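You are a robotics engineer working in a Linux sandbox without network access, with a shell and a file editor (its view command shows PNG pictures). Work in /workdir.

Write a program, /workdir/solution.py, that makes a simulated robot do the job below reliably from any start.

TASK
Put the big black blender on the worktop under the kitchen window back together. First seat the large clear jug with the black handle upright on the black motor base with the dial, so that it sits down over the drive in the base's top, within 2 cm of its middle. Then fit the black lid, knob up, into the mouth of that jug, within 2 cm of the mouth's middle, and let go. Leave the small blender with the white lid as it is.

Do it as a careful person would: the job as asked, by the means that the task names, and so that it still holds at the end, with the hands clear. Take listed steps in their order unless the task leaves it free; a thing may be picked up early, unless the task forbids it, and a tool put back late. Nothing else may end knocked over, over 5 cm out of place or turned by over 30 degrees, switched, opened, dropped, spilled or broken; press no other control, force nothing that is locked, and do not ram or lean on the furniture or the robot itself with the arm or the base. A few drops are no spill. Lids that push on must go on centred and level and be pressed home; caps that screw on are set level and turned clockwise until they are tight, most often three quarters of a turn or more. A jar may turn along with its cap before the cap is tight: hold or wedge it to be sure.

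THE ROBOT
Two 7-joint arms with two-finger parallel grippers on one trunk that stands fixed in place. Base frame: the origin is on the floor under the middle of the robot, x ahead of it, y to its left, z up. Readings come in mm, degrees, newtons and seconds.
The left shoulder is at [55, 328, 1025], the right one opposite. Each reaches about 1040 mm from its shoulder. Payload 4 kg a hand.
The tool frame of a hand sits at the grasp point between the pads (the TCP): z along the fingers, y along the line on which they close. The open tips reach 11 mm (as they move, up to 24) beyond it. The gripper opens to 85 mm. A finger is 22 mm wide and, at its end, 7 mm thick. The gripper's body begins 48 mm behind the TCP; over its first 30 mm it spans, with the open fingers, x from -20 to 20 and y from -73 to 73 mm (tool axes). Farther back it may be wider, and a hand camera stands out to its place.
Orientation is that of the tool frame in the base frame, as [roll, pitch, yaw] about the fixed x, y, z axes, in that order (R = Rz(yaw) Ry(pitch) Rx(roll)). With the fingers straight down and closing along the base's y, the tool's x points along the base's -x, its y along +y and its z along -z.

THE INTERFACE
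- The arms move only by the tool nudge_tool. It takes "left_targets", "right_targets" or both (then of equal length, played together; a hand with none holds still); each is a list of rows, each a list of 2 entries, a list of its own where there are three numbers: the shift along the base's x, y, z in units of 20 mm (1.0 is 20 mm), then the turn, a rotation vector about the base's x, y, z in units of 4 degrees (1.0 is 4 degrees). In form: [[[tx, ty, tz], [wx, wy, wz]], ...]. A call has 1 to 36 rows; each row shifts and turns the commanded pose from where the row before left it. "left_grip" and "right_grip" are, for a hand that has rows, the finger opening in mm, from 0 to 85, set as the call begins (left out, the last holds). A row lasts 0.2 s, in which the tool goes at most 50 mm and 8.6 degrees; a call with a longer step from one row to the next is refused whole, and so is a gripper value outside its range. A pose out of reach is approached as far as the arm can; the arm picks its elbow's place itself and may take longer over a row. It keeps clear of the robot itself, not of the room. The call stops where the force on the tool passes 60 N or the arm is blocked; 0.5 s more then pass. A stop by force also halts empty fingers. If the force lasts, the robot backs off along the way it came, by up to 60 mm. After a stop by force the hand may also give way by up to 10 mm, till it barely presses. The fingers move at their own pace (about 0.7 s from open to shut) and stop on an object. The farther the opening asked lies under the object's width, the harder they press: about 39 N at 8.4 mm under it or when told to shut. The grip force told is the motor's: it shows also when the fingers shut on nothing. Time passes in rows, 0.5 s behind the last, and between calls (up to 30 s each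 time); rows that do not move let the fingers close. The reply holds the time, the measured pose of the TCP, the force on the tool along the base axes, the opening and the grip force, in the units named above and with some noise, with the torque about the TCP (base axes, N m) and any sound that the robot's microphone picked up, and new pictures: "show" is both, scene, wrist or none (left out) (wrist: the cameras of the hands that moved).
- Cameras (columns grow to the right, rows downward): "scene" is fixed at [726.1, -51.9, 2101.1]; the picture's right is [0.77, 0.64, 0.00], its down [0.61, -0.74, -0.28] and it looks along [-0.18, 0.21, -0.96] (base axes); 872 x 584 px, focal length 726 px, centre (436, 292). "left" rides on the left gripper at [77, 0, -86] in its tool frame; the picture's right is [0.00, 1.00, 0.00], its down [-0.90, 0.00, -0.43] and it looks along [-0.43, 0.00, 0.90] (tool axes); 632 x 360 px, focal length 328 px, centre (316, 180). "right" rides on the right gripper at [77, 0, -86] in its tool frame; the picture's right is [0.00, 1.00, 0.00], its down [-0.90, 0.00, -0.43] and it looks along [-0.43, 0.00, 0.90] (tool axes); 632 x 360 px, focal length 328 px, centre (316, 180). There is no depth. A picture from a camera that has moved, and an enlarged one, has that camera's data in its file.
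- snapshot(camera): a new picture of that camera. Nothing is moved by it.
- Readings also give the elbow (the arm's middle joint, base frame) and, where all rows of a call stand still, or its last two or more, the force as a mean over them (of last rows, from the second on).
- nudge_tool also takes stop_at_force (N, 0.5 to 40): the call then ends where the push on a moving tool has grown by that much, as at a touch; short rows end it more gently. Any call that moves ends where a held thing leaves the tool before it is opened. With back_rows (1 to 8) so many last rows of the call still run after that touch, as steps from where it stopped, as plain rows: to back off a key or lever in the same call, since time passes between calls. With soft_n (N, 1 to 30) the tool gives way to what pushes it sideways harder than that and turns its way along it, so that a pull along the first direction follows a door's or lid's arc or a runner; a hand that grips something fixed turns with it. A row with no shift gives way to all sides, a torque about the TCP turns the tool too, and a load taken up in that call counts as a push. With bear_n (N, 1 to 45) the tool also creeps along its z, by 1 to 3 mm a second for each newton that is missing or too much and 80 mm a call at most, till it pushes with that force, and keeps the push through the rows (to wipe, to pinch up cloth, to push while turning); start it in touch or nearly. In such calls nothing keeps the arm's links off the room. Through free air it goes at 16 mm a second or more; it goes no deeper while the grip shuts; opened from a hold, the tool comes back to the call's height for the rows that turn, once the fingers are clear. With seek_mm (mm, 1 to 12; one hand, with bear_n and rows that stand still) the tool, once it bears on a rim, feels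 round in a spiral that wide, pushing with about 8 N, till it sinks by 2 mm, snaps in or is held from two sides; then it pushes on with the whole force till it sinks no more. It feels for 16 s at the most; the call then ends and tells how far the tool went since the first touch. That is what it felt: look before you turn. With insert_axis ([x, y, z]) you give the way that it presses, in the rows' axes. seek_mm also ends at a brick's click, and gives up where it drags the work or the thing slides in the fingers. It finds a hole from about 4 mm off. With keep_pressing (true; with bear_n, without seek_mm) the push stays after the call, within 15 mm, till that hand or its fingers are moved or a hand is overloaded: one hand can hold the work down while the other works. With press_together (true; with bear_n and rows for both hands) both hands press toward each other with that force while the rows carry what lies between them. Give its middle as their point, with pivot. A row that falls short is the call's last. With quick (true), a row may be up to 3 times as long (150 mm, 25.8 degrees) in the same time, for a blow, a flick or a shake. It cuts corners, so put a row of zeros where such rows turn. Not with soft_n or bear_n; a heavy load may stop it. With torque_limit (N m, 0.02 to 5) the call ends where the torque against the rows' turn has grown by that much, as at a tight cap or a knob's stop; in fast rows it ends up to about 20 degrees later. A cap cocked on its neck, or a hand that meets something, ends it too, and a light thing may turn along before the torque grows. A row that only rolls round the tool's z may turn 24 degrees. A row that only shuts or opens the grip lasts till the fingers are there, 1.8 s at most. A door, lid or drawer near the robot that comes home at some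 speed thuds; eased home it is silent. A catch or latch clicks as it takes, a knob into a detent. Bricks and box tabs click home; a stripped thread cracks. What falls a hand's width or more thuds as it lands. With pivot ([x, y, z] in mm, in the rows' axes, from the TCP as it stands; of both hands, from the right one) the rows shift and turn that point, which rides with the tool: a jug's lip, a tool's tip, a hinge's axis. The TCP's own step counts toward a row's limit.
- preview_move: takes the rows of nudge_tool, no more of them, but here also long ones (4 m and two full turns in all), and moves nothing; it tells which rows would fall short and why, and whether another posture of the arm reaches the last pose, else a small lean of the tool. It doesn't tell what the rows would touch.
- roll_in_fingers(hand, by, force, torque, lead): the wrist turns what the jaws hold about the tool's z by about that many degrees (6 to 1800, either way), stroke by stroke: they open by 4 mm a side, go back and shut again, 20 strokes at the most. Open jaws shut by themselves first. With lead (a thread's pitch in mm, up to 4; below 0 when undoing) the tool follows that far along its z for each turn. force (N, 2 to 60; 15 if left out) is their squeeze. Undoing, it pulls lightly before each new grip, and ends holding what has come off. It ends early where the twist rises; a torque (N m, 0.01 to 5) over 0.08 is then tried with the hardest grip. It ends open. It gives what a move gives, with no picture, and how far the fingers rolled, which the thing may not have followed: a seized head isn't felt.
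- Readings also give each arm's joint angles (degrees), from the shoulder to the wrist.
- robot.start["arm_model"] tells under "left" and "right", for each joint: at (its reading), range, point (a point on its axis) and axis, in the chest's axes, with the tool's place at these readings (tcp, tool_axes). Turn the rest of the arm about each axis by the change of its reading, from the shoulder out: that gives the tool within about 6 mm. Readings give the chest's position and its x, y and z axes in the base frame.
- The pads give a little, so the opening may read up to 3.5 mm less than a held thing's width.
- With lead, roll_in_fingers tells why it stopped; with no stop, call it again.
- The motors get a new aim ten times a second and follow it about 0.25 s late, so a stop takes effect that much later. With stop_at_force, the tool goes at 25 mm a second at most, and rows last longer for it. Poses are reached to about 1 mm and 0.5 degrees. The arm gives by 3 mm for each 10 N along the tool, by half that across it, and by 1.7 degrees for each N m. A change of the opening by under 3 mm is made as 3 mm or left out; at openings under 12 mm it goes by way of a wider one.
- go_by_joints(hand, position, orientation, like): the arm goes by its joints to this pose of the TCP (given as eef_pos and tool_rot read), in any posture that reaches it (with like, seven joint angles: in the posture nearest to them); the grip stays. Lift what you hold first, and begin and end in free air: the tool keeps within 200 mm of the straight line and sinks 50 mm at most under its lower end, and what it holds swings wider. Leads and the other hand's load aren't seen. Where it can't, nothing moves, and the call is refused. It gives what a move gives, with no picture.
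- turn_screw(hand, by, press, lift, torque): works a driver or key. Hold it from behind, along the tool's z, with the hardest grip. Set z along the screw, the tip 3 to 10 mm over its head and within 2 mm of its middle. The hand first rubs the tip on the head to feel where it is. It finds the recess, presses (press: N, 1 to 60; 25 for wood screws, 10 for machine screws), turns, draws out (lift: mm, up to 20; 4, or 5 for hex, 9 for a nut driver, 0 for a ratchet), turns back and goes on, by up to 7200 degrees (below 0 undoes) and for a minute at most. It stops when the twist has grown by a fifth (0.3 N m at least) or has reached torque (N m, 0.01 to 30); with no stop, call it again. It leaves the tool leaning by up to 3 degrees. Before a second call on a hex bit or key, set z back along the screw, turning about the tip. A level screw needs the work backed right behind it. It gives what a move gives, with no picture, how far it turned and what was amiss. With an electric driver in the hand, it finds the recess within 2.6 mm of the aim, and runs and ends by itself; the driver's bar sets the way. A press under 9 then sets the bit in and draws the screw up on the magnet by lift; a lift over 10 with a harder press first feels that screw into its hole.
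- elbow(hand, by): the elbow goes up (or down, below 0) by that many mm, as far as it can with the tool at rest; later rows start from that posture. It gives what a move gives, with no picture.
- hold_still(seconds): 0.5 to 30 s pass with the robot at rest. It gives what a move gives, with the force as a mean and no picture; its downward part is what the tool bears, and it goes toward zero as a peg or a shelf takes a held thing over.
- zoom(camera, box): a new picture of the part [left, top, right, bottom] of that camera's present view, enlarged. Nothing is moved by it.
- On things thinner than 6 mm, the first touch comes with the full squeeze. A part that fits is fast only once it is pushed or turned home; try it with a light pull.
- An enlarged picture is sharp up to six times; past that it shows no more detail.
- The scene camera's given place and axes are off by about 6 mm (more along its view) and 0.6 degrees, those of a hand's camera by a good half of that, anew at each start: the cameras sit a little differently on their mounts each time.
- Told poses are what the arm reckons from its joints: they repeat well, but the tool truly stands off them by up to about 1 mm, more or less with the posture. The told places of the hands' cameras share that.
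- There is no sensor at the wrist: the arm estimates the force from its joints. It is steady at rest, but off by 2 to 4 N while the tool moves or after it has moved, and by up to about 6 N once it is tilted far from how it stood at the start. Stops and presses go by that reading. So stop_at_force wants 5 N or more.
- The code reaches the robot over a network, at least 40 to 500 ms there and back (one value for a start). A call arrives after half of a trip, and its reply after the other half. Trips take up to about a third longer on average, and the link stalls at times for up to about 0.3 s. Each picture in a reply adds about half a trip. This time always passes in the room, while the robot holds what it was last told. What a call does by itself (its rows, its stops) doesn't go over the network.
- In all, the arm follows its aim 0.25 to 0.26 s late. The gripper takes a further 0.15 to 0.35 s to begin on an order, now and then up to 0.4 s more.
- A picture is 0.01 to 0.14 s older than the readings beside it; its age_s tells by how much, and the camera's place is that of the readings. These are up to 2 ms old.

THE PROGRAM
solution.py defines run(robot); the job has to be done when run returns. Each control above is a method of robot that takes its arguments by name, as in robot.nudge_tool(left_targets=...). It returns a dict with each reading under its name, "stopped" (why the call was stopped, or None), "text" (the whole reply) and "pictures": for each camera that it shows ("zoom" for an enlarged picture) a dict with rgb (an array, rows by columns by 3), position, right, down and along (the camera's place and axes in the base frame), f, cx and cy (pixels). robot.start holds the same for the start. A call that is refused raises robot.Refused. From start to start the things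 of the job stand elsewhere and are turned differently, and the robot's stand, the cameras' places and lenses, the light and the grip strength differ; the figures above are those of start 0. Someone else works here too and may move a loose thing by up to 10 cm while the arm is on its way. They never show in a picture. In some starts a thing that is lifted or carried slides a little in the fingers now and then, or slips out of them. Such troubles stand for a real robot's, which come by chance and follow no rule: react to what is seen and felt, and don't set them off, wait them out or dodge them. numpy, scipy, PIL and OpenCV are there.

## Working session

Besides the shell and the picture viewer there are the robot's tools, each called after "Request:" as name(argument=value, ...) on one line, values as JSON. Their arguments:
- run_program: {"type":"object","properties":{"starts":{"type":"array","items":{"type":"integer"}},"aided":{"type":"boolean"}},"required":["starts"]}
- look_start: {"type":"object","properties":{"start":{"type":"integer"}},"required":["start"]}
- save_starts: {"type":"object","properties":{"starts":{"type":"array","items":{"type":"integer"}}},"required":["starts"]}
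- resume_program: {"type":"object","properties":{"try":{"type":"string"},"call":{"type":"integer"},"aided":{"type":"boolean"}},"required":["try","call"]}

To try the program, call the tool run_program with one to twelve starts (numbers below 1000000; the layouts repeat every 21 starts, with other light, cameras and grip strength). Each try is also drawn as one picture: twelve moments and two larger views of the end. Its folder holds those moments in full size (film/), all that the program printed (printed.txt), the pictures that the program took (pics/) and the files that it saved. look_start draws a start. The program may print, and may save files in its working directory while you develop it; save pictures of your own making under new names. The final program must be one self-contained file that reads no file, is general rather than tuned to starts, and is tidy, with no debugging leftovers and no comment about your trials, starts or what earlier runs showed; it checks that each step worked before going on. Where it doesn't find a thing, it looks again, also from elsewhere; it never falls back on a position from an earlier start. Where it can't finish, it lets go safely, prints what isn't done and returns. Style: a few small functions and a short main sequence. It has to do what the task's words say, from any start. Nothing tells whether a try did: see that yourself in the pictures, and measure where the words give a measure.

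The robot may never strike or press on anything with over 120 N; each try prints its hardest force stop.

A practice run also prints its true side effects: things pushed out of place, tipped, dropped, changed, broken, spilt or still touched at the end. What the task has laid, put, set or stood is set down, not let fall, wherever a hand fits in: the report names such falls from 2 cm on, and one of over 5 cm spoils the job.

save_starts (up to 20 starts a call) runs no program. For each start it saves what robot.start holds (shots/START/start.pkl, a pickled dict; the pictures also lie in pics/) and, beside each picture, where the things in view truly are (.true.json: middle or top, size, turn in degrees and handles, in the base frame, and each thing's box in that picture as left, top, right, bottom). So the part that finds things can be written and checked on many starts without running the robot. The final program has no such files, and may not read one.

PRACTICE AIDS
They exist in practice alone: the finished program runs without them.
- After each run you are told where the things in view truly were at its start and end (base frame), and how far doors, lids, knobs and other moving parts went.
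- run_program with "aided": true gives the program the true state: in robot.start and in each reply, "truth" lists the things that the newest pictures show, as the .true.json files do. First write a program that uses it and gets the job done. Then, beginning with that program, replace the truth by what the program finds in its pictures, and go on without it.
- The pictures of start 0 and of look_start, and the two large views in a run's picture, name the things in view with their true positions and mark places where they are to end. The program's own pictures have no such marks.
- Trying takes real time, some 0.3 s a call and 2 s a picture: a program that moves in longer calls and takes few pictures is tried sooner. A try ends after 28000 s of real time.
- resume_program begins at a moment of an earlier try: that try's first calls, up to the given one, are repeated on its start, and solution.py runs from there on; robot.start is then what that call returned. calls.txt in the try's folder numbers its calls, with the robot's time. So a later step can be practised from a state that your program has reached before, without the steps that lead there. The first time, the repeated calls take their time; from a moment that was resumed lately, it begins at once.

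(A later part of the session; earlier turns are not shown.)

```bash
cd /workdir; cp core_v5a.py solution.py; for s in 11 20 19 5; do echo == $s; awk '/carry_jug|loosened/{p=1} p{print} /Trying again/{if(p)exit}' runs/059_start$s/out.txt | tr -s ' ' | cut -c1-215; done
```

```text
== 11
m 86 l carry_jug [ 519 -30 1336] [67 16 -2 92 97 75 -8] E [ 110 225 1429] F [-3 3 -4] w20 
hand 12 sup 0.84 tip 1.7 w20 G33 true [ 515 49 1122] y-90 t3 err [6.9 1. 0.8] y-2.5 t2.0
m 93 l carry_jug [ 499 399 1441] [ 57 -36 26 110 92 38 30] E [ -67 538 1368] F [-2 3 -7] w20 
hand 13 sup 0.94 tip 3.5 w20 G34 true [ 496 479 1227] y-90 t3 err [-4.4 -4.9 -1.6] y-1.2 t3.5
elbow 200 clock: 100.3
m 100 l carry_jug [ 499 400 1440] [ 7 -26 11 110 28 5 79] E [-121 357 1404] F [-2 4 -2] w20 
m 104 l carry_jug [ 774 397 1443] [-4 13 2 77 35 -1 67] E [ 152 341 1435] F [-2 4 -3] w20 
hand 14 sup 0.98 tip 3.2 w20 G34 true [ 768 477 1229] y-89 t3 err [ 0.6 -4.7 -1.7] y-2.6 t3.1
elbow 200 clock: 108.3
m 108 l carry_jug [ 774 398 1443] [-4 13 2 77 35 -1 67] E [ 152 341 1435] F [-2 4 -4] w20 
m 111 l carry_jug [ 774 398 1329] [ 18 16 31 95 17 -22 78] E [ 178 298 1427] F [-3 2 -6] w20 
## loosened after leg 5 width 26.9
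hand 15 sup 0.87 tip 20.0 w27 G32 true [ 778 417 1102] y-108 t19 err [-3.4 -3.6 0.4] y0.7 t20.3
hand 16 sup 0.85 tip 20.0 w27 G32 true [ 780 417 1103] y-108 t19 err [-5.1 -3.4 0.1] y0.7 t20.2
m 126 l retreat [ 777 391 1331] [ 51 33 71 95 -21 -23 110] E [ 216 153 1373] F [-2 3 1] w29 
elbow 200 clock: 129.2
m 129 l take_back [ 776 392 1330] [ 18 21 16 94 -43 -38 155] E [ 204 289 1418] F [-2 1 4] w29 
m 132 l retreat [ 778 393 1436] [ 28 18 31 80 -63 -23 176] E [ 179 274 1425] F [-1 2 -3] w25 
elbow 200 clock: 133.6
m 134 l take_back [ 778 393 1436] [ 28 18 31 80 -63 -23 176] E [ 179 274 1425] F [-1 2 -3] w25 
m 140 l retreat [ 502 393 1437] [140 28 156 116 -29 -8 140] E [ -83 187 1394] F [-2 2 -4] w25 
!! heard: thud, thud, thud
elbow 200 clock: 141.5
m 142 l take_back [ 502 393 1437] [148 26 159 116 -50 -11 163] E [ -91 214 1401] F [-2 3 -4] w25 
m 144 l retreat [ 507 307 1416] [124 39 139 116 -59 -3 156] E [ -77 98 1349] F [-1 2 -4] w25 
!! left hand out of reach, approached as far as the arm can: row 7 (row 7: the arm would meet the robot's body; short by 15.0 mm and 0.0 degrees)
elbow 200 clock: 145.8
m 146 l take_back [ 506 307 1416] [129 36 139 116 -76 -8 175] E [ -86 124 1362] F [-2 4 -3] w25 
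m 150 l retreat [ 490 148 1302] [117 33 79 113 -97 -62 177] E [ -37 115 1374] F [-4 4 -2] w28 STOP stopped in row 18 (left hand): the arm was blocked; the commanded pose is now the measured
m 153 l retreat [ 490 140 1299] [101 22 50 111 -90 -81 177] E [ 35 168 1413] F [-6 5 3] w28 STOP stopped in row 8 (left hand): the force on the tool changed by as much as was asked; the c
m 155 l set_down [ 490 142 1298] [102 22 50 111 -90 -81 176] E [ 36 173 1415] F [-4 5 -2] w28 STOP stopped in row 3 (left hand): the force on the tool changed by as much as was asked; the c
m 163 l set_down [ 490 142 1301] [101 22 50 111 -90 -81 177] E [ 36 171 1414] F [-6 6 1] w45 STOP stopped in row 3 (left hand): the force on the tool changed by as much as was asked; the c
m 168 l retreat [ 435 110 1287] [ 82 19 11 110 -90 -102 175] E [ 84 195 1423] F [-2 5 -4] w45 
## Trying again: the jug has tipped in the fingers.
== 20
m 71 l carry_jug [ 478 36 1337] [ -60 -12 -118 104 91 61 -10] E [ 1 256 1435] F [ 2 -2 -5] w20 
hand 12 sup 0.87 tip 2.3 w20 G42 true [ 476 114 1122] y-90 t3 err [ 4. 0.2 -0.1] y-2.4 t2.3
m 79 l carry_jug [ 496 299 1442] [ 10 -24 -7 108 75 22 26] E [-110 365 1408] F [ 1 -2 -6] w20 
hand 13 sup 0.91 tip 3.2 w20 G42 true [ 491 373 1226] y-91 t3 err [-2.1 -2.6 -0.3] y-0.2 t3.3
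elbow 200 clock: 82.5
m 82 l carry_jug [ 497 299 1441] [ 10 -24 -7 108 75 22 26] E [-110 365 1408] F [ 1 -2 -6] w20 
m 86 l carry_jug [ 772 299 1442] [ 3 13 -6 76 91 14 12] E [ 154 330 1435] F [ 3 -2 -6] w20 
hand 14 sup 0.94 tip 3.7 w20 G42 true [ 766 373 1226] y-91 t3 err [-4.1 -4.1 -1.7] y-0.7 t3.7
elbow 200 clock: 88.5
m 88 l carry_jug [ 772 299 1442] [ 3 13 -6 77 93 14 11] E [ 154 330 1435] F [ 1 -1 -4] w20 
m 90 l carry_jug [ 771 299 1330] [-11 17 -25 94 140 28 -34] E [ 178 358 1428] F [ 2 -1 -6] w20 
## loosened after leg 5 width 27.6
hand 15 sup 0.90 tip 14.9 w28 G31 true [ 800 338 1108] y-104 t15 err [-5.4 -4.2 -1.6] y0.7 t15.3
hand 16 sup 0.90 tip 15.0 w28 G31 true [ 800 338 1108] y-104 t15 err [-5.2 -4.5 -1.5] y0.4 t15.4
m 102 l retreat [ 781 297 1326] [ 5 20 -16 85 109 41 7] E [ 206 322 1420] F [ 2 2 -5] w28 
elbow 200 clock: 102.3
m 102 l take_back [ 781 297 1325] [ 5 20 -16 85 109 41 7] E [ 206 322 1419] F [ 0 0 -6] w28 
m 105 l retreat [ 780 297 1438] [ 5 19 -18 66 86 40 38] E [ 198 324 1422] F [ 2 -1 -6] w28 
elbow 200 clock: 106.2
m 106 l take_back [ 781 297 1438] [ 5 19 -18 66 86 40 38] E [ 198 324 1422] F [ 2 -1 -6] w28 
m 111 l retreat [ 508 298 1435] [ 8 -17 -20 101 76 46 36] E [ -61 352 1427] F [ 3 0 -6] w29 
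elbow 200 clock: 112.2
m 112 l take_back [ 507 297 1435] [ 8 -17 -20 101 76 46 36] E [ -61 352 1427] F [ 3 0 -6] w29 
m 117 l retreat [ 489 33 1333] [ 37 22 -49 89 100 104 12] E [ 187 245 1417] F [ 2 2 -7] w30 
elbow 200 clock: 117.9
m 118 l take_back [ 489 33 1332] [ 40 20 -43 89 98 102 12] E [ 173 243 1421] F [ 2 -1 -4] w30 
m 121 l retreat [ 485 31 1174] [ 49 30 -32 107 96 102 -16] E [ 201 179 1391] F [-3 -5 34] w30 
elbow 200 clock: 122.2
m 122 l take_back [ 484 31 1173] [ 53 28 -26 106 94 98 -17] E [ 183 175 1396] F [-3 -5 34] w30 
m 123 l set_down [ 484 31 1172] [ 53 28 -26 106 93 98 -16] E [ 182 177 1397] F [ 0 0 -4] w31 STOP stopped in row 3 (left hand): the force on the tool changed by as much as was asked; the c
m 131 l set_down [ 484 31 1174] [ 54 28 -25 106 94 99 -17] E [ 182 175 1397] F [ 1 -1 2] w27 STOP stopped in row 4 (left hand): the force on the tool changed by as much as was asked; the c
m 135 l retreat [ 423 11 1177] [ 64 28 -24 105 87 104 -17] E [ 152 158 1398] F [ 2 -1 -6] w28 
## Trying again: the jug has tipped in the fingers.
== 19
m 76 l carry_jug [ 565 235 1336] [-58 -27 -56 114 0 -5 80] E [ -51 167 1397] F [ 0 0 -5] w19 
hand 12 sup 0.91 tip 2.9 w19 G37 true [ 563 313 1122] y-90 t3 err [ 2.7 -2. -0.9] y-1.7 t2.9
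m 81 l carry_jug [ 546 346 1443] [-13 -19 -10 102 8 10 91] E [ -74 304 1423] F [ 0 1 -6] w20 
hand 13 sup 0.97 tip 3.4 w20 G36 true [ 546 425 1228] y-91 t3 err [-2.7 -3.8 -1.3] y-1.0 t3.3
elbow 200 clock: 84.9
m 85 l carry_jug [ 546 347 1442] [-13 -19 -10 102 8 9 91] E [ -74 305 1423] F [ 0 1 -5] w20 
m 89 l carry_jug [ 822 346 1442] [-29 29 -59 62 89 30 40] E [ 229 433 1396] F [ 0 2 -6] w20 
hand 14 sup 0.95 tip 3.0 w20 G37 true [ 818 424 1228] y-90 t3 err [ 2.1 -3.4 -1.3] y-2.2 t3.1
elbow 200 clock: 93.8
m 94 l carry_jug [ 821 346 1442] [ -6 20 -12 63 53 15 54] E [ 203 351 1420] F [ 1 2 -5] w20 
m 96 l carry_jug [ 821 346 1330] [ 38 27 58 84 45 -16 35] E [ 220 214 1396] F [ 0 2 -6] w20 
## loosened after leg 5 width 25.9
hand 15 sup 0.85 tip 18.0 w26 G35 true [ 825 368 1103] y-107 t18 err [-1.4 -1.7 -0.4] y0.5 t18.4
hand 16 sup 0.85 tip 18.0 w26 G35 true [ 825 368 1103] y-107 t18 err [-1.4 -1.5 -0.4] y0.6 t18.4
m 109 l retreat [ 824 343 1328] [53 48 86 82 30 -5 41] E [ 258 83 1302] F [ 0 1 -5] w26 
elbow 200 clock: 113.9
m 114 l take_back [ 824 344 1328] [ 42 32 51 82 -66 -20 159] E [ 234 182 1378] F [-1 1 -5] w26 
m 117 l retreat [ 824 343 1439] [ 50 45 93 65 -53 16 124] E [ 264 109 1320] F [ 1 2 -5] w26 
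elbow 200 clock: 122.7
m 123 l take_back [ 824 343 1439] [36 27 43 64 68 20 34] E [ 224 220 1396] F [ 1 3 -5] w26 
m 127 l retreat [ 548 343 1440] [ 73 -16 32 106 103 64 26] E [ 32 443 1429] F [ 1 3 -6] w26 
elbow 200 clock: 128.7
m 129 l take_back [ 548 342 1440] [ 55 -14 20 105 100 58 24] E [ 9 413 1434] F [ 1 1 -6] w26 
m 132 l retreat [ 567 232 1334] [ 58 3 14 112 104 70 1] E [ 78 313 1445] F [ 1 2 -5] w26 
elbow 200 clock: 132.5
m 132 l take_back [ 568 232 1334] [ 57 3 14 112 104 70 1] E [ 77 313 1445] F [ 1 2 -5] w26 
m 136 l retreat [ 568 233 1153] [ 55 23 14 130 112 77 -38] E [ 161 195 1410] F [ 0 2 -5] w26 
elbow 200 clock: 136.7
m 137 l take_back [ 568 233 1154] [ 55 23 14 130 112 77 -38] E [ 160 196 1411] F [ 1 2 -5] w26 
m 139 l set_down [ 568 232 1134] [ 55 26 14 130 112 78 -42] E [ 174 179 1401] F [ 0 1 -6] w26 STOP stopped in row 10 (left hand): the force on the tool changed by as much as was asked; the 
m 142 l set_down [ 568 232 1134] [ 55 26 14 131 113 78 -42] E [ 173 180 1401] F [ 1 -1 1] w42 
m 147 l retreat [ 508 207 1130] [ 63 25 9 134 102 85 -42] E [ 147 171 1404] F [1 1 0] w42 
## Trying again: the jug has tipped in the fingers.
== 5
m 84 l carry_jug [ 552 -167 1336] [78 34 15 64 86 68 4] E [ 114 97 1371] F [ 0 4 -8] w20 
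hand 12 sup 0.88 tip 1.8 w20 G38 true [ 549 -89 1122] y-90 t3 err [6.8 1.6 1.2] y-2.2 t2.1
m 92 l carry_jug [ 600 297 1443] [ 62 -15 35 102 100 33 12] E [ 17 426 1432] F [ 0 3 -7] w20 
hand 13 sup 0.90 tip 3.0 w20 G38 true [ 595 374 1228] y-90 t3 err [-0.8 -3.1 -0.8] y-1.0 t2.8
elbow 200 clock: 97.1
m 97 l carry_jug [ 600 297 1443] [ 35 -11 16 101 97 24 9] E [ -3 381 1438] F [ 0 3 -7] w20 
m 100 l carry_jug [ 875 297 1443] [ 6 28 0 54 62 13 42] E [ 257 313 1396] F [ 0 4 -8] w20 
hand 14 sup 0.93 tip 3.4 w21 G35 true [ 872 373 1228] y-92 t3 err [ 0.4 -3.8 -1. ] y-0.8 t3.2
elbow 200 clock: 104.2
m 104 l carry_jug [ 875 297 1443] [ 7 28 1 55 62 12 40] E [ 257 311 1396] F [ 0 4 -7] w21 
m 106 l carry_jug [ 875 297 1330] [ 41 41 69 76 41 -19 24] E [ 276 152 1339] F [ 1 3 -7] w21 
## loosened after leg 5 width 27.7
hand 15 sup 0.89 tip 14.4 w28 G26 true [ 901 338 1111] y-103 t14 err [ 1.6 -5.1 -0.3] y-2.2 t14.9
hand 16 sup 0.89 tip 14.4 w28 G26 true [ 901 338 1111] y-103 t14 err [ 0.7 -4.8 -0.4] y-1.7 t14.9
m 121 l retreat [ 886 297 1325] [37 39 49 63 54 13 33] E [ 280 175 1349] F [ 0 3 -6] w27 
elbow 200 clock: 123.0
m 123 l take_back [ 886 297 1325] [27 35 27 63 80 22 20] E [ 281 224 1367] F [ 1 3 -8] w27 
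m 126 l retreat [ 887 297 1436] [16 36 7 38 57 36 60] E [ 299 266 1365] F [ 0 3 -8] w27 
elbow 200 clock: 126.6
m 127 l take_back [ 886 296 1437] [16 36 7 38 56 36 60] E [ 299 266 1365] F [-1 3 -6] w27 
m 132 l retreat [ 611 296 1436] [38 -4 10 92 85 46 31] E [ 43 350 1445] F [ 0 3 -6] w23 
elbow 200 clock: 133.0
m 133 l take_back [ 611 296 1436] [38 -4 10 92 85 46 31] E [ 43 350 1445] F [ 0 3 -6] w23 
m 140 l retreat [ 563 -168 1331] [70 49 -4 33 90 90 34] E [ 175 36 1303] F [-1 3 -7] w23 
elbow 200 clock: 141.4
m 141 l take_back [ 562 -168 1330] [70 49 -4 34 90 90 34] E [ 175 36 1303] F [ 0 3 -8] w23 
m 145 l retreat [ 564 -168 1152] [70 52 -2 59 89 88 4] E [ 182 20 1281] F [ 0 4 -6] w23 
elbow 200 clock: 145.6
m 146 l take_back [ 564 -169 1152] [70 52 -2 58 89 88 5] E [ 182 19 1281] F [ 0 4 -6] w23 
m 148 l set_down [ 564 -168 1136] [70 53 -2 60 89 88 3] E [ 182 16 1276] F [-1 3 -5] w23 STOP stopped in row 8 (left hand): the force on the tool changed by as much as was asked; the c
m 152 l set_down [ 564 -168 1132] [70 53 -2 60 89 87 2] E [ 183 15 1276] F [0 2 0] w38 
m 157 l retreat [ 502 -187 1135] [75 53 -2 60 87 93 2] E [ 151 5 1276] F [ 1 3 -2] w38 
## Trying again: the jug has tipped in the fingers.
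```

```bash
cd /workdir && wc -l core.py && sed -n 1,400p core.py
```

```text
744 core.py
"""Put the big blender together: the jug onto its motor base, then the lid into the jug.

The left hand does the work; the right hand's camera watches the jug's foot while it is seated.
Things are found by fitting the outlines of their black parts to the hand cameras' pictures.
Lengths are in mm, angles in degrees, and poses are 4 x 4 matrices in the robot's base frame.
"""
from collections import namedtuple
from contextlib import suppress

import cv2
import numpy as np
from numpy.linalg import inv, norm
from scipy.spatial.transform import Rotation

SAME = np.eye(4)


class Setback(Exception):
    """A step did not work."""


# ---------------------------------------------------------------- geometry

def frame(position=(0, 0, 0), yaw=0, pitch=0, roll=0):
    pose = np.eye(4)
    pose[:3, :3] = Rotation.from_euler('xyz', [roll, pitch, yaw], degrees=True).as_matrix()
    pose[:3, 3] = position
    return pose


def pointing(position, azimuth, down):
    """Tool pose with the camera on top and the fingers pointing `down` degrees below level."""
    return frame(position, azimuth, down - 90, 180)


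def apply(pose, points):
    return points @ pose[:3, :3].T + pose[:3, 3]


def raised(pose, height):
    return frame([0, 0, height]) @ pose


def backed(tool, distance):
    return tool @ frame([0, 0, -distance])


def yaw_of(pose):
    return np.degrees(np.arctan2(pose[1, 0], pose[0, 0]))


def between(pose, goal):
    """The shift and the turn, as a rotation vector, from a pose to a goal."""
    return goal[:3, 3] - pose[:3, 3], Rotation.from_matrix(goal[:3, :3] @ pose[:3, :3].T).as_rotvec(degrees=True)


def offset(pose, goal):
    """How far a pose is from its goal: sideways, in height and in tilt."""
    rest = inv(goal) @ pose
    return norm(rest[:2, 3]), rest[2, 3], np.degrees(np.arccos(min(rest[2, 2], 1)))


def sits(pose, seat):
    sideways, height, tilt = offset(pose, seat)
    return sideways < 10 and abs(height) < 3 and tilt < 2.2


def grid(*axes):
    return np.stack(np.meshgrid(*axes, indexing='ij'), -1).reshape(-1, len(axes))


# ---------------------------------------------------------------- shapes: each part is a stack of rings

def loft(profile, power=4):
    """Rounded squares, given as (half width, height)."""
    angles = np.arange(32) * np.pi / 16
    ring = np.c_[np.cos(angles), np.sin(angles)]
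    ring /= norm(ring, power, axis=1)[:, None]
    return np.array([np.c_[ring * half, np.full(32, z)] for half, z in profile])


def tube(path, radius):
    """A round bar along a path of (x, z)."""
    path = np.insert(np.array(path, float), 1, 0, axis=1)
    legs = np.diff(path, axis=0)
    legs /= norm(legs, axis=1)[:, None]
    across = np.cross(np.r_[legs[:1], legs[:-1] + legs[1:], legs[-1:]], [0, 1, 0])
    across /= norm(across, axis=1)[:, None]
    angles = np.arange(12)[:, None] * np.pi / 6
    return path[:, None] + radius * (np.cos(angles) * [0, 1, 0] + np.sin(angles) * across[:, None])


def block(pose, x, y, height):
    """A box with these half widths; with no height it is a flat patch."""
    ring = np.array([[x, y], [-x, y], [-x, -y], [x, -y]])
    return apply(pose, np.array([np.c_[ring * k, np.full(4, z)] for k, z in ((1, 0), (1, height), (0, height))]))


def placed(thing, pose):
    return thing._replace(dark=[apply(pose, part) for part in thing.dark],
                          light=[apply(pose, part) for part in thing.light])


# A thing has parts that are darker and parts that are lighter than what lies behind them.
# Origins: the middle of the base's top, of the jug's foot (x towards the handle) and of the lid's underside.
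Thing = namedtuple('Thing', 'name dark light height yaws', defaults=(None, None))
WORKTOP, SEAT = 925, 1080
BODY = loft([(86.2, -156.8), (82.9, -91), (80.5, -60), (79.1, -36.8), (69.2, 0.2), (0, 0.2)], 4.77)
LUGS = [block(frame(yaw=yaw) @ frame([63.5, 0, 0]), 4.5, 11.3, 6.5) for yaw in (0, 90, 180, 270)]
HANDLE = tube([(66.2, 216.4), (100.3, 209), (107.4, 202.6), (109.6, 194.7),
               (104.2, 88.2), (102.9, 84.6), (99.2, 79.6), (58.4, 58.4)], 9.25)
COLLAR = loft([(54.2, 0), (55.6, 15.8)])
PLATE = loft([(0, 6.7), (69.3, 6.7), (69.5, 16.5), (0, 16.5)])
KNOB = loft([(16.6, 25), (18.6, 37.8), (18, 40.3), (0, 40.3)], 2)
BASE = Thing('motor base', [BODY, *LUGS], [], SEAT, (-15, 0, 15))
JUG = Thing('jug', [HANDLE, COLLAR], [], WORKTOP, range(-130, -49, 8))
LID = Thing('lid', [PLATE], [KNOB], WORKTOP, range(0, 90, 10))
PADS = Thing('open pads', [], [block(frame([11, y, -9.2], pitch=90), 17.25, 2.6, 0) for y in (-46.86, 46.86)])
TOP_BAR, MOUTH = frame([88, 0, 211.7]), frame([0, 0, 227], 90)
STANDING, MEASURED = (8, 8, 0.3, 0.1, 0.1, 6), (0.4, 0.4, 0.3, 0.1, 0.1, 0.2)


# ---------------------------------------------------------------- seeing

class View:
    """A picture, the pose of its camera, and which of its pixels are free of known things in the way."""

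    def __init__(self, picture, mount=SAME):
        self.grey = cv2.GaussianBlur(np.float32(picture['rgb'].max(2)), (0, 0), 0.7)
        self.free = np.pad(np.ones(np.subtract(self.grey.shape, 8), np.uint8), 4)
        self.pose = np.r_[np.transpose([picture[k] for k in ('right', 'down', 'along', 'position')]), SAME[3:]] @ mount
        self.f, self.centre = picture['f'], np.array([picture['cx'], picture['cy']]) - 0.5

    def project(self, points, pose=SAME):
        seen = apply(inv(self.pose) @ pose, points)
        return self.centre + self.f * seen[..., :2] / np.maximum(seen[..., 2:], 1)

    def hide(self, corners, pose):
        cv2.fillConvexPoly(self.free, cv2.convexHull(np.int32(self.project(np.array(corners), pose))), 0)


def sample(image, pixels):
    return cv2.remap(image, np.float32(pixels).reshape(len(pixels), -1, 2), None,
                     cv2.INTER_LINEAR).reshape(pixels.shape[:-1])


def contour(part, eye):
    """The directed edges that bound the faces of a part which are turned to the eye."""
    onward = np.roll(part, -1, 1)
    normals = np.cross(onward[1:] - part[:-1], part[1:] - onward[:-1])
    front = np.int8(np.sum(normals * (eye - part[:-1]), 2) > 1e-6)
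    rings = np.diff(front, axis=0, prepend=0, append=0), part, onward
    seams = np.roll(front, 1, 1) - front, part[:-1], part[1:]
    return np.concatenate([np.stack([a[side == k], b[side == k]][::k], 1)
                           for k in (1, -1) for side, a, b in (rings, seams)])


def outline(view, thing, pose, spacing):
    """Points on the thing's outline, so many pixels apart, and at each the picture's direction from dark to light."""
    eye = (inv(pose) @ view.pose)[:3, 3]
    edges = np.concatenate([contour(part, eye) for part in thing.dark]
                           + [contour(part, eye)[:, ::-1] for part in thing.light])
    steps = np.diff(view.project(edges, pose), axis=1)[:, 0]
    lengths = norm(steps, axis=1).clip(1e-6, 700)
    along = np.linspace(0, lengths.sum(), int(lengths.sum() / spacing) + 3)[1:-1]
    i = np.searchsorted(lengths.cumsum(), along)
    rest = ((lengths.cumsum()[i] - along) / lengths[i])[:, None]
    return edges[i, 0] * rest + edges[i, 1] * (1 - rest), steps[i, ::-1] * [-1, 1] / lengths[i, None]


def best_shift(view, thing, pose, reach):
    """Shift the pose, within reach along x, y and z, to where its outline has the most contrast."""
    step = 3 * norm(apply(pose, (thing.dark + thing.light)[0]).mean((0, 1)) - view.pose[:3, 3]) / view.f
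    shifts = grid(*[step * np.arange(-n, n + 1) for n in np.ceil(np.divide(reach, step)).clip(0, 15)])
    points, outward = outline(view, thing, pose, 7)
    pixels = view.project(apply(pose, points) + shifts[:, None])
    light, shade = (sample(view.grey, pixels + 2.5 * k * outward) for k in (1, -1))
    scores = np.mean(((light - shade) / (light + shade + 10)).clip(-0.1, 0.3) * sample(view.free, pixels), 1)
    return frame(shifts[scores.argmax()]) @ pose, scores.max()


def find_edges(view, pixels, outward, span):
    """The distance from each pixel to the best dark-to-light edge across it, and that edge's strength."""
    across = np.arange(-span - 3, span + 3.1, 0.5)
    grey = sample(view.grey, pixels[:, None] + across[:, None] * outward[:, None])
    strength = (grey[:, 8:-4] - grey[:, 4:-8]) / (grey[:, :-12] + 15) * np.exp(-0.5 * (across[6:-6] / span) ** 2)
    near = strength.argmax(1)[:, None] + np.arange(3, 10)
    weight = (np.take_along_axis(grey, near + 1, 1) - np.take_along_axis(grey, near - 1, 1)).clip(1e-3) ** 2
    return np.average(across[near], 1, weight), strength.max(1)


def fit(view, thing, start, slack):
    """Fit the outline to the picture's edges; slack is the doubt in x, y, z, roll, pitch and yaw.

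    Returns the pose and its support: the share of the outline in view that lies on an edge.
    """
    def moved(change):
        return start @ frame(change[:3], *change[:2:-1])

    change, prior = np.zeros(6), np.diag(1 / np.square(slack))
    for span in (10, 8, 6, 6, 4, 4, 3, 2, 2):
        points, outward = outline(view, thing, moved(change), 4)
        pixels = view.project(points, moved(change))
        free = sample(view.free, pixels) > 0
        if free.sum() < 30:
            return start, 0
        points, pixels, outward = points[free], pixels[free], outward[free]
        miss, strength = find_edges(view, pixels, outward, span)
        slopes = 100 * np.stack([np.sum((view.project(points, moved(change + little)) - pixels) * outward, 1)
                                 for little in np.eye(6) / 100], 1)
        step = np.zeros(6)
        for scale in (1, 0.6, 0.4, 0.3):
            weighted = slopes.T * (strength / 0.25).clip(0, 1) / (1 + ((miss - slopes @ step) / scale / span) ** 2) ** 2
            step = np.linalg.solve(weighted @ slopes + prior, weighted @ miss - prior @ change)
        change += step
    return moved(change), np.mean((np.abs(miss - slopes @ step) < 1.2) & (strength > 0.06))


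def best(candidates):
    """Of pairs (pose, score), the one with the highest score."""
    return max(candidates, key=lambda candidate: candidate[1])


def locate(view, thing, guesses, reach, slack):
    """The thing's pose near one of the guesses; a later guess has to fit clearly better than an earlier one."""
    fits = [fit(view, thing, start, slack)
            for guess in guesses for start in (guess, best_shift(view, thing, guess, reach)[0])]
    pose, support = best((pose, support - 0.02 * rank) for rank, (pose, support) in enumerate(fits))
    if support < 0.5:
        raise Setback(f'the {thing.name} is not where it was expected')
    return pose


def search(view, thing, xs, ys):
    """The thing's most likely pose, standing anywhere between these limits, and its support."""
    tiles = grid(np.arange(xs[0] + 35, xs[1], 70), np.arange(ys[0] + 35, ys[1], 70), [thing.height])
    leads = [best(best_shift(view, thing, frame(tile, yaw), (35, 35, 0)) for yaw in thing.yaws) for tile in tiles]
    leads.sort(key=lambda lead: -lead[1])
    fits = [fit(view, thing, pose, STANDING) for pose, _ in leads[:5]]
    return best((pose, support * min(1, best_shift(view, thing, pose, (0, 0, 0))[1] / 0.15)) for pose, support in fits)


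# ---------------------------------------------------------------- the hands

ELBOW_UP, CARRYING = [0, -30, 0, 105, 0, 50, 0], [15, -25, 0, 105, 70, 25, 35]


def row(shift, turn):
    return [(shift / 20).tolist(), (turn / 4).tolist()]


class Hand:
    STILL = [[[0, 0, 0], [0, 0, 0]]]

    def __init__(self, robot, side):
        self.robot, self.side, self.reply, self.mount = robot, side, robot.start, SAME

    @property
    def pose(self):
        return frame(self.reply[self.side + '_eef_pos'], *self.reply[self.side + '_tool_rot'][::-1])

    @property
    def width(self):
        return self.reply[self.side + '_grip_width']

    @property
    def holding(self):
        return self.width > 5 and self.reply[self.side + '_gripper_force'] > 5

    @property
    def joints(self):
        return self.reply[self.side + '_joint angles']

    def play(self, rows, **options):
        """Run rows; False if they were stopped."""
        for i in range(0, len(rows), 36):
            self.reply = self.robot.nudge_tool(**{self.side + '_targets': rows[i:i + 36]}, **options)
            if self.reply['stopped']:
                return False
        return True

    def reach(self, goal, held=SAME, step=24, **options):
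        """Take the tool, or what it holds, straight towards a pose; False if something stopped it."""
        start = self.pose @ held
        shift, turn = between(start, goal)
        count = int(max(norm(shift), 4 * norm(turn)) / step) + 1
        lever = self.pose[:3, 3] - start[:3, 3]
        path = [shift * k + Rotation.from_rotvec(turn * k, degrees=True).apply(lever)
                for k in np.linspace(0, 1, count + 1)]
        return self.play([row(part, turn / count) for part in np.diff(path, axis=0)], **options)

    def can_follow(self, goals):
        rows = [row(*between(pose, goal)) for pose, goal in zip([self.pose, *goals], goals)]
        return 'every row is in reach' in self.robot.preview_move(**{self.side + '_targets': rows})['text']

    def feel(self, goal, held=SAME, force=7):
        """The same, slowly and only until something is touched."""
        return self.reach(goal, held, 3, stop_at_force=force)

    def move(self, goal, held=SAME):
        """Get to a pose by a way that has to be free; on a short way the hand feels ahead."""
        go = self.feel if norm((self.pose @ held - goal)[:3, 3]) < 50 else self.reach
        if not go(goal, held):
            raise Setback(f'the {self.side} hand {self.reply["stopped"]}')
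        if norm((self.pose @ held - goal)[:3, 3]) > 12:
            raise Setback(f'the {self.side} hand cannot get there')

    def retreat(self, goal, held=SAME, step=10):
        """Go back by a way that was free before; after a stop the hand feels its way on."""
        return self.reach(goal, held, step) or self.feel(goal, held, 15)

    def swing(self, goal, **options):
        """Go to a pose by the joints; False if the arm finds no such way."""
        try:
            self.reply = self.robot.go_by_joints(
                hand=self.side, position=goal[:3, 3].tolist(), **options,
                orientation=Rotation.from_matrix(goal[:3, :3]).as_euler('xyz', degrees=True).tolist())
        except self.robot.Refused:
            return False
        return True

    def unwind(self, station):
        """Come to rest in free air with the elbow up, if need be by way of another posture."""
        if not self.swing(station, like=ELBOW_UP) and self.swing(station):
            self.swing(station, like=ELBOW_UP)

    def raise_elbow(self, by):
        with suppress(self.robot.Refused):
            self.reply = self.robot.elbow(hand=self.side, by=by)

    def grip(self, width):
        self.play(self.STILL * 5, **{self.side + '_grip': width})

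    def look(self):
        self.play(self.STILL, show='wrist')
        view = View(self.reply['pictures'][self.side], self.mount)
        gap, tip = self.width / 2, 24 - 13 * (self.width / 85) ** 2
        finger = 12, [(gap - 1, tip), (gap + 9, tip), (gap + 18, tip - 38), (gap - 1, -55)]
        links = 20, [(gap + 2, tip - 45), (gap + 38, tip - 51), (0, -62), (gap / 2 + 55, -62)]
        for side in (1, -1):
            for half, corners in (finger, links):
                view.hide([(x, side * y, z) for x in (-half, half) for y, z in corners], self.pose)
        return view

    def calibrate(self):
        """Learn how the camera sits on its mount from the light strips on the open pads; True if they were clear."""
        self.grip(85)
        self.play(self.STILL, show='wrist')
        view = View(self.reply['pictures'][self.side])
        pads = placed(PADS, inv(view.pose) @ self.pose)
        guess, _ = best_shift(view, pads, view.pose, (12, 12, 12))
        pose, support = fit(view, pads, guess, (3, 3, 3, 0.3, 0.3, 0.3))
        if support > 0.6:
            self.mount = inv(pose) @ view.pose
        return support > 0.6


class Load:
    """What the fingers shut on for a `with` block. If that fails, it is taken back the way it came and set down.

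    After each leg of the way, watch(load) sees how it lies in the fingers.
    """

    def __init__(self, hand, pose, watch):
        self.hand, self.watch, self.opening, self.trail = hand, watch, hand.width, []
        self.held = self.held_at_first = inv(hand.pose) @ pose

    def __enter__(self):
        self.hand.grip(0)
        return self

    def __exit__(self, failure, *_):
        if failure:
            self.hand.play(Hand.STILL * 4)  # fingers that have lost their load need a moment to shut
            if self.hand.holding:
                self.take_back()
            self.let_go()

    @property
    def pose(self):
        return self.hand.pose @ self.held

    @pose.setter
    def pose(self, seen):
        self.held = inv(self.hand.pose) @ seen

    def lift(self, base):
        """Up a little, and out from under the dials and handles of what stands in a row with the base."""
        if self.hand.width > self.opening - 6:
            raise Setback('the fingers did not shut')
        if not self.hand.reach(raised(self.hand.pose, 20), step=7):
            raise Setback('the lift was stopped')
        self.carry(drawn_back(self.pose, base))

    def carry(self, goal, posture=None):
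        """Straight to a pose, or by the joints where the arm has to arrive in a certain posture."""
        if not self.hand.holding:
            raise Setback('the fingers hold nothing')
        if posture is None or not self.hand.swing(goal @ inv(self.held), like=posture):
            self.hand.move(goal, self.held)
```

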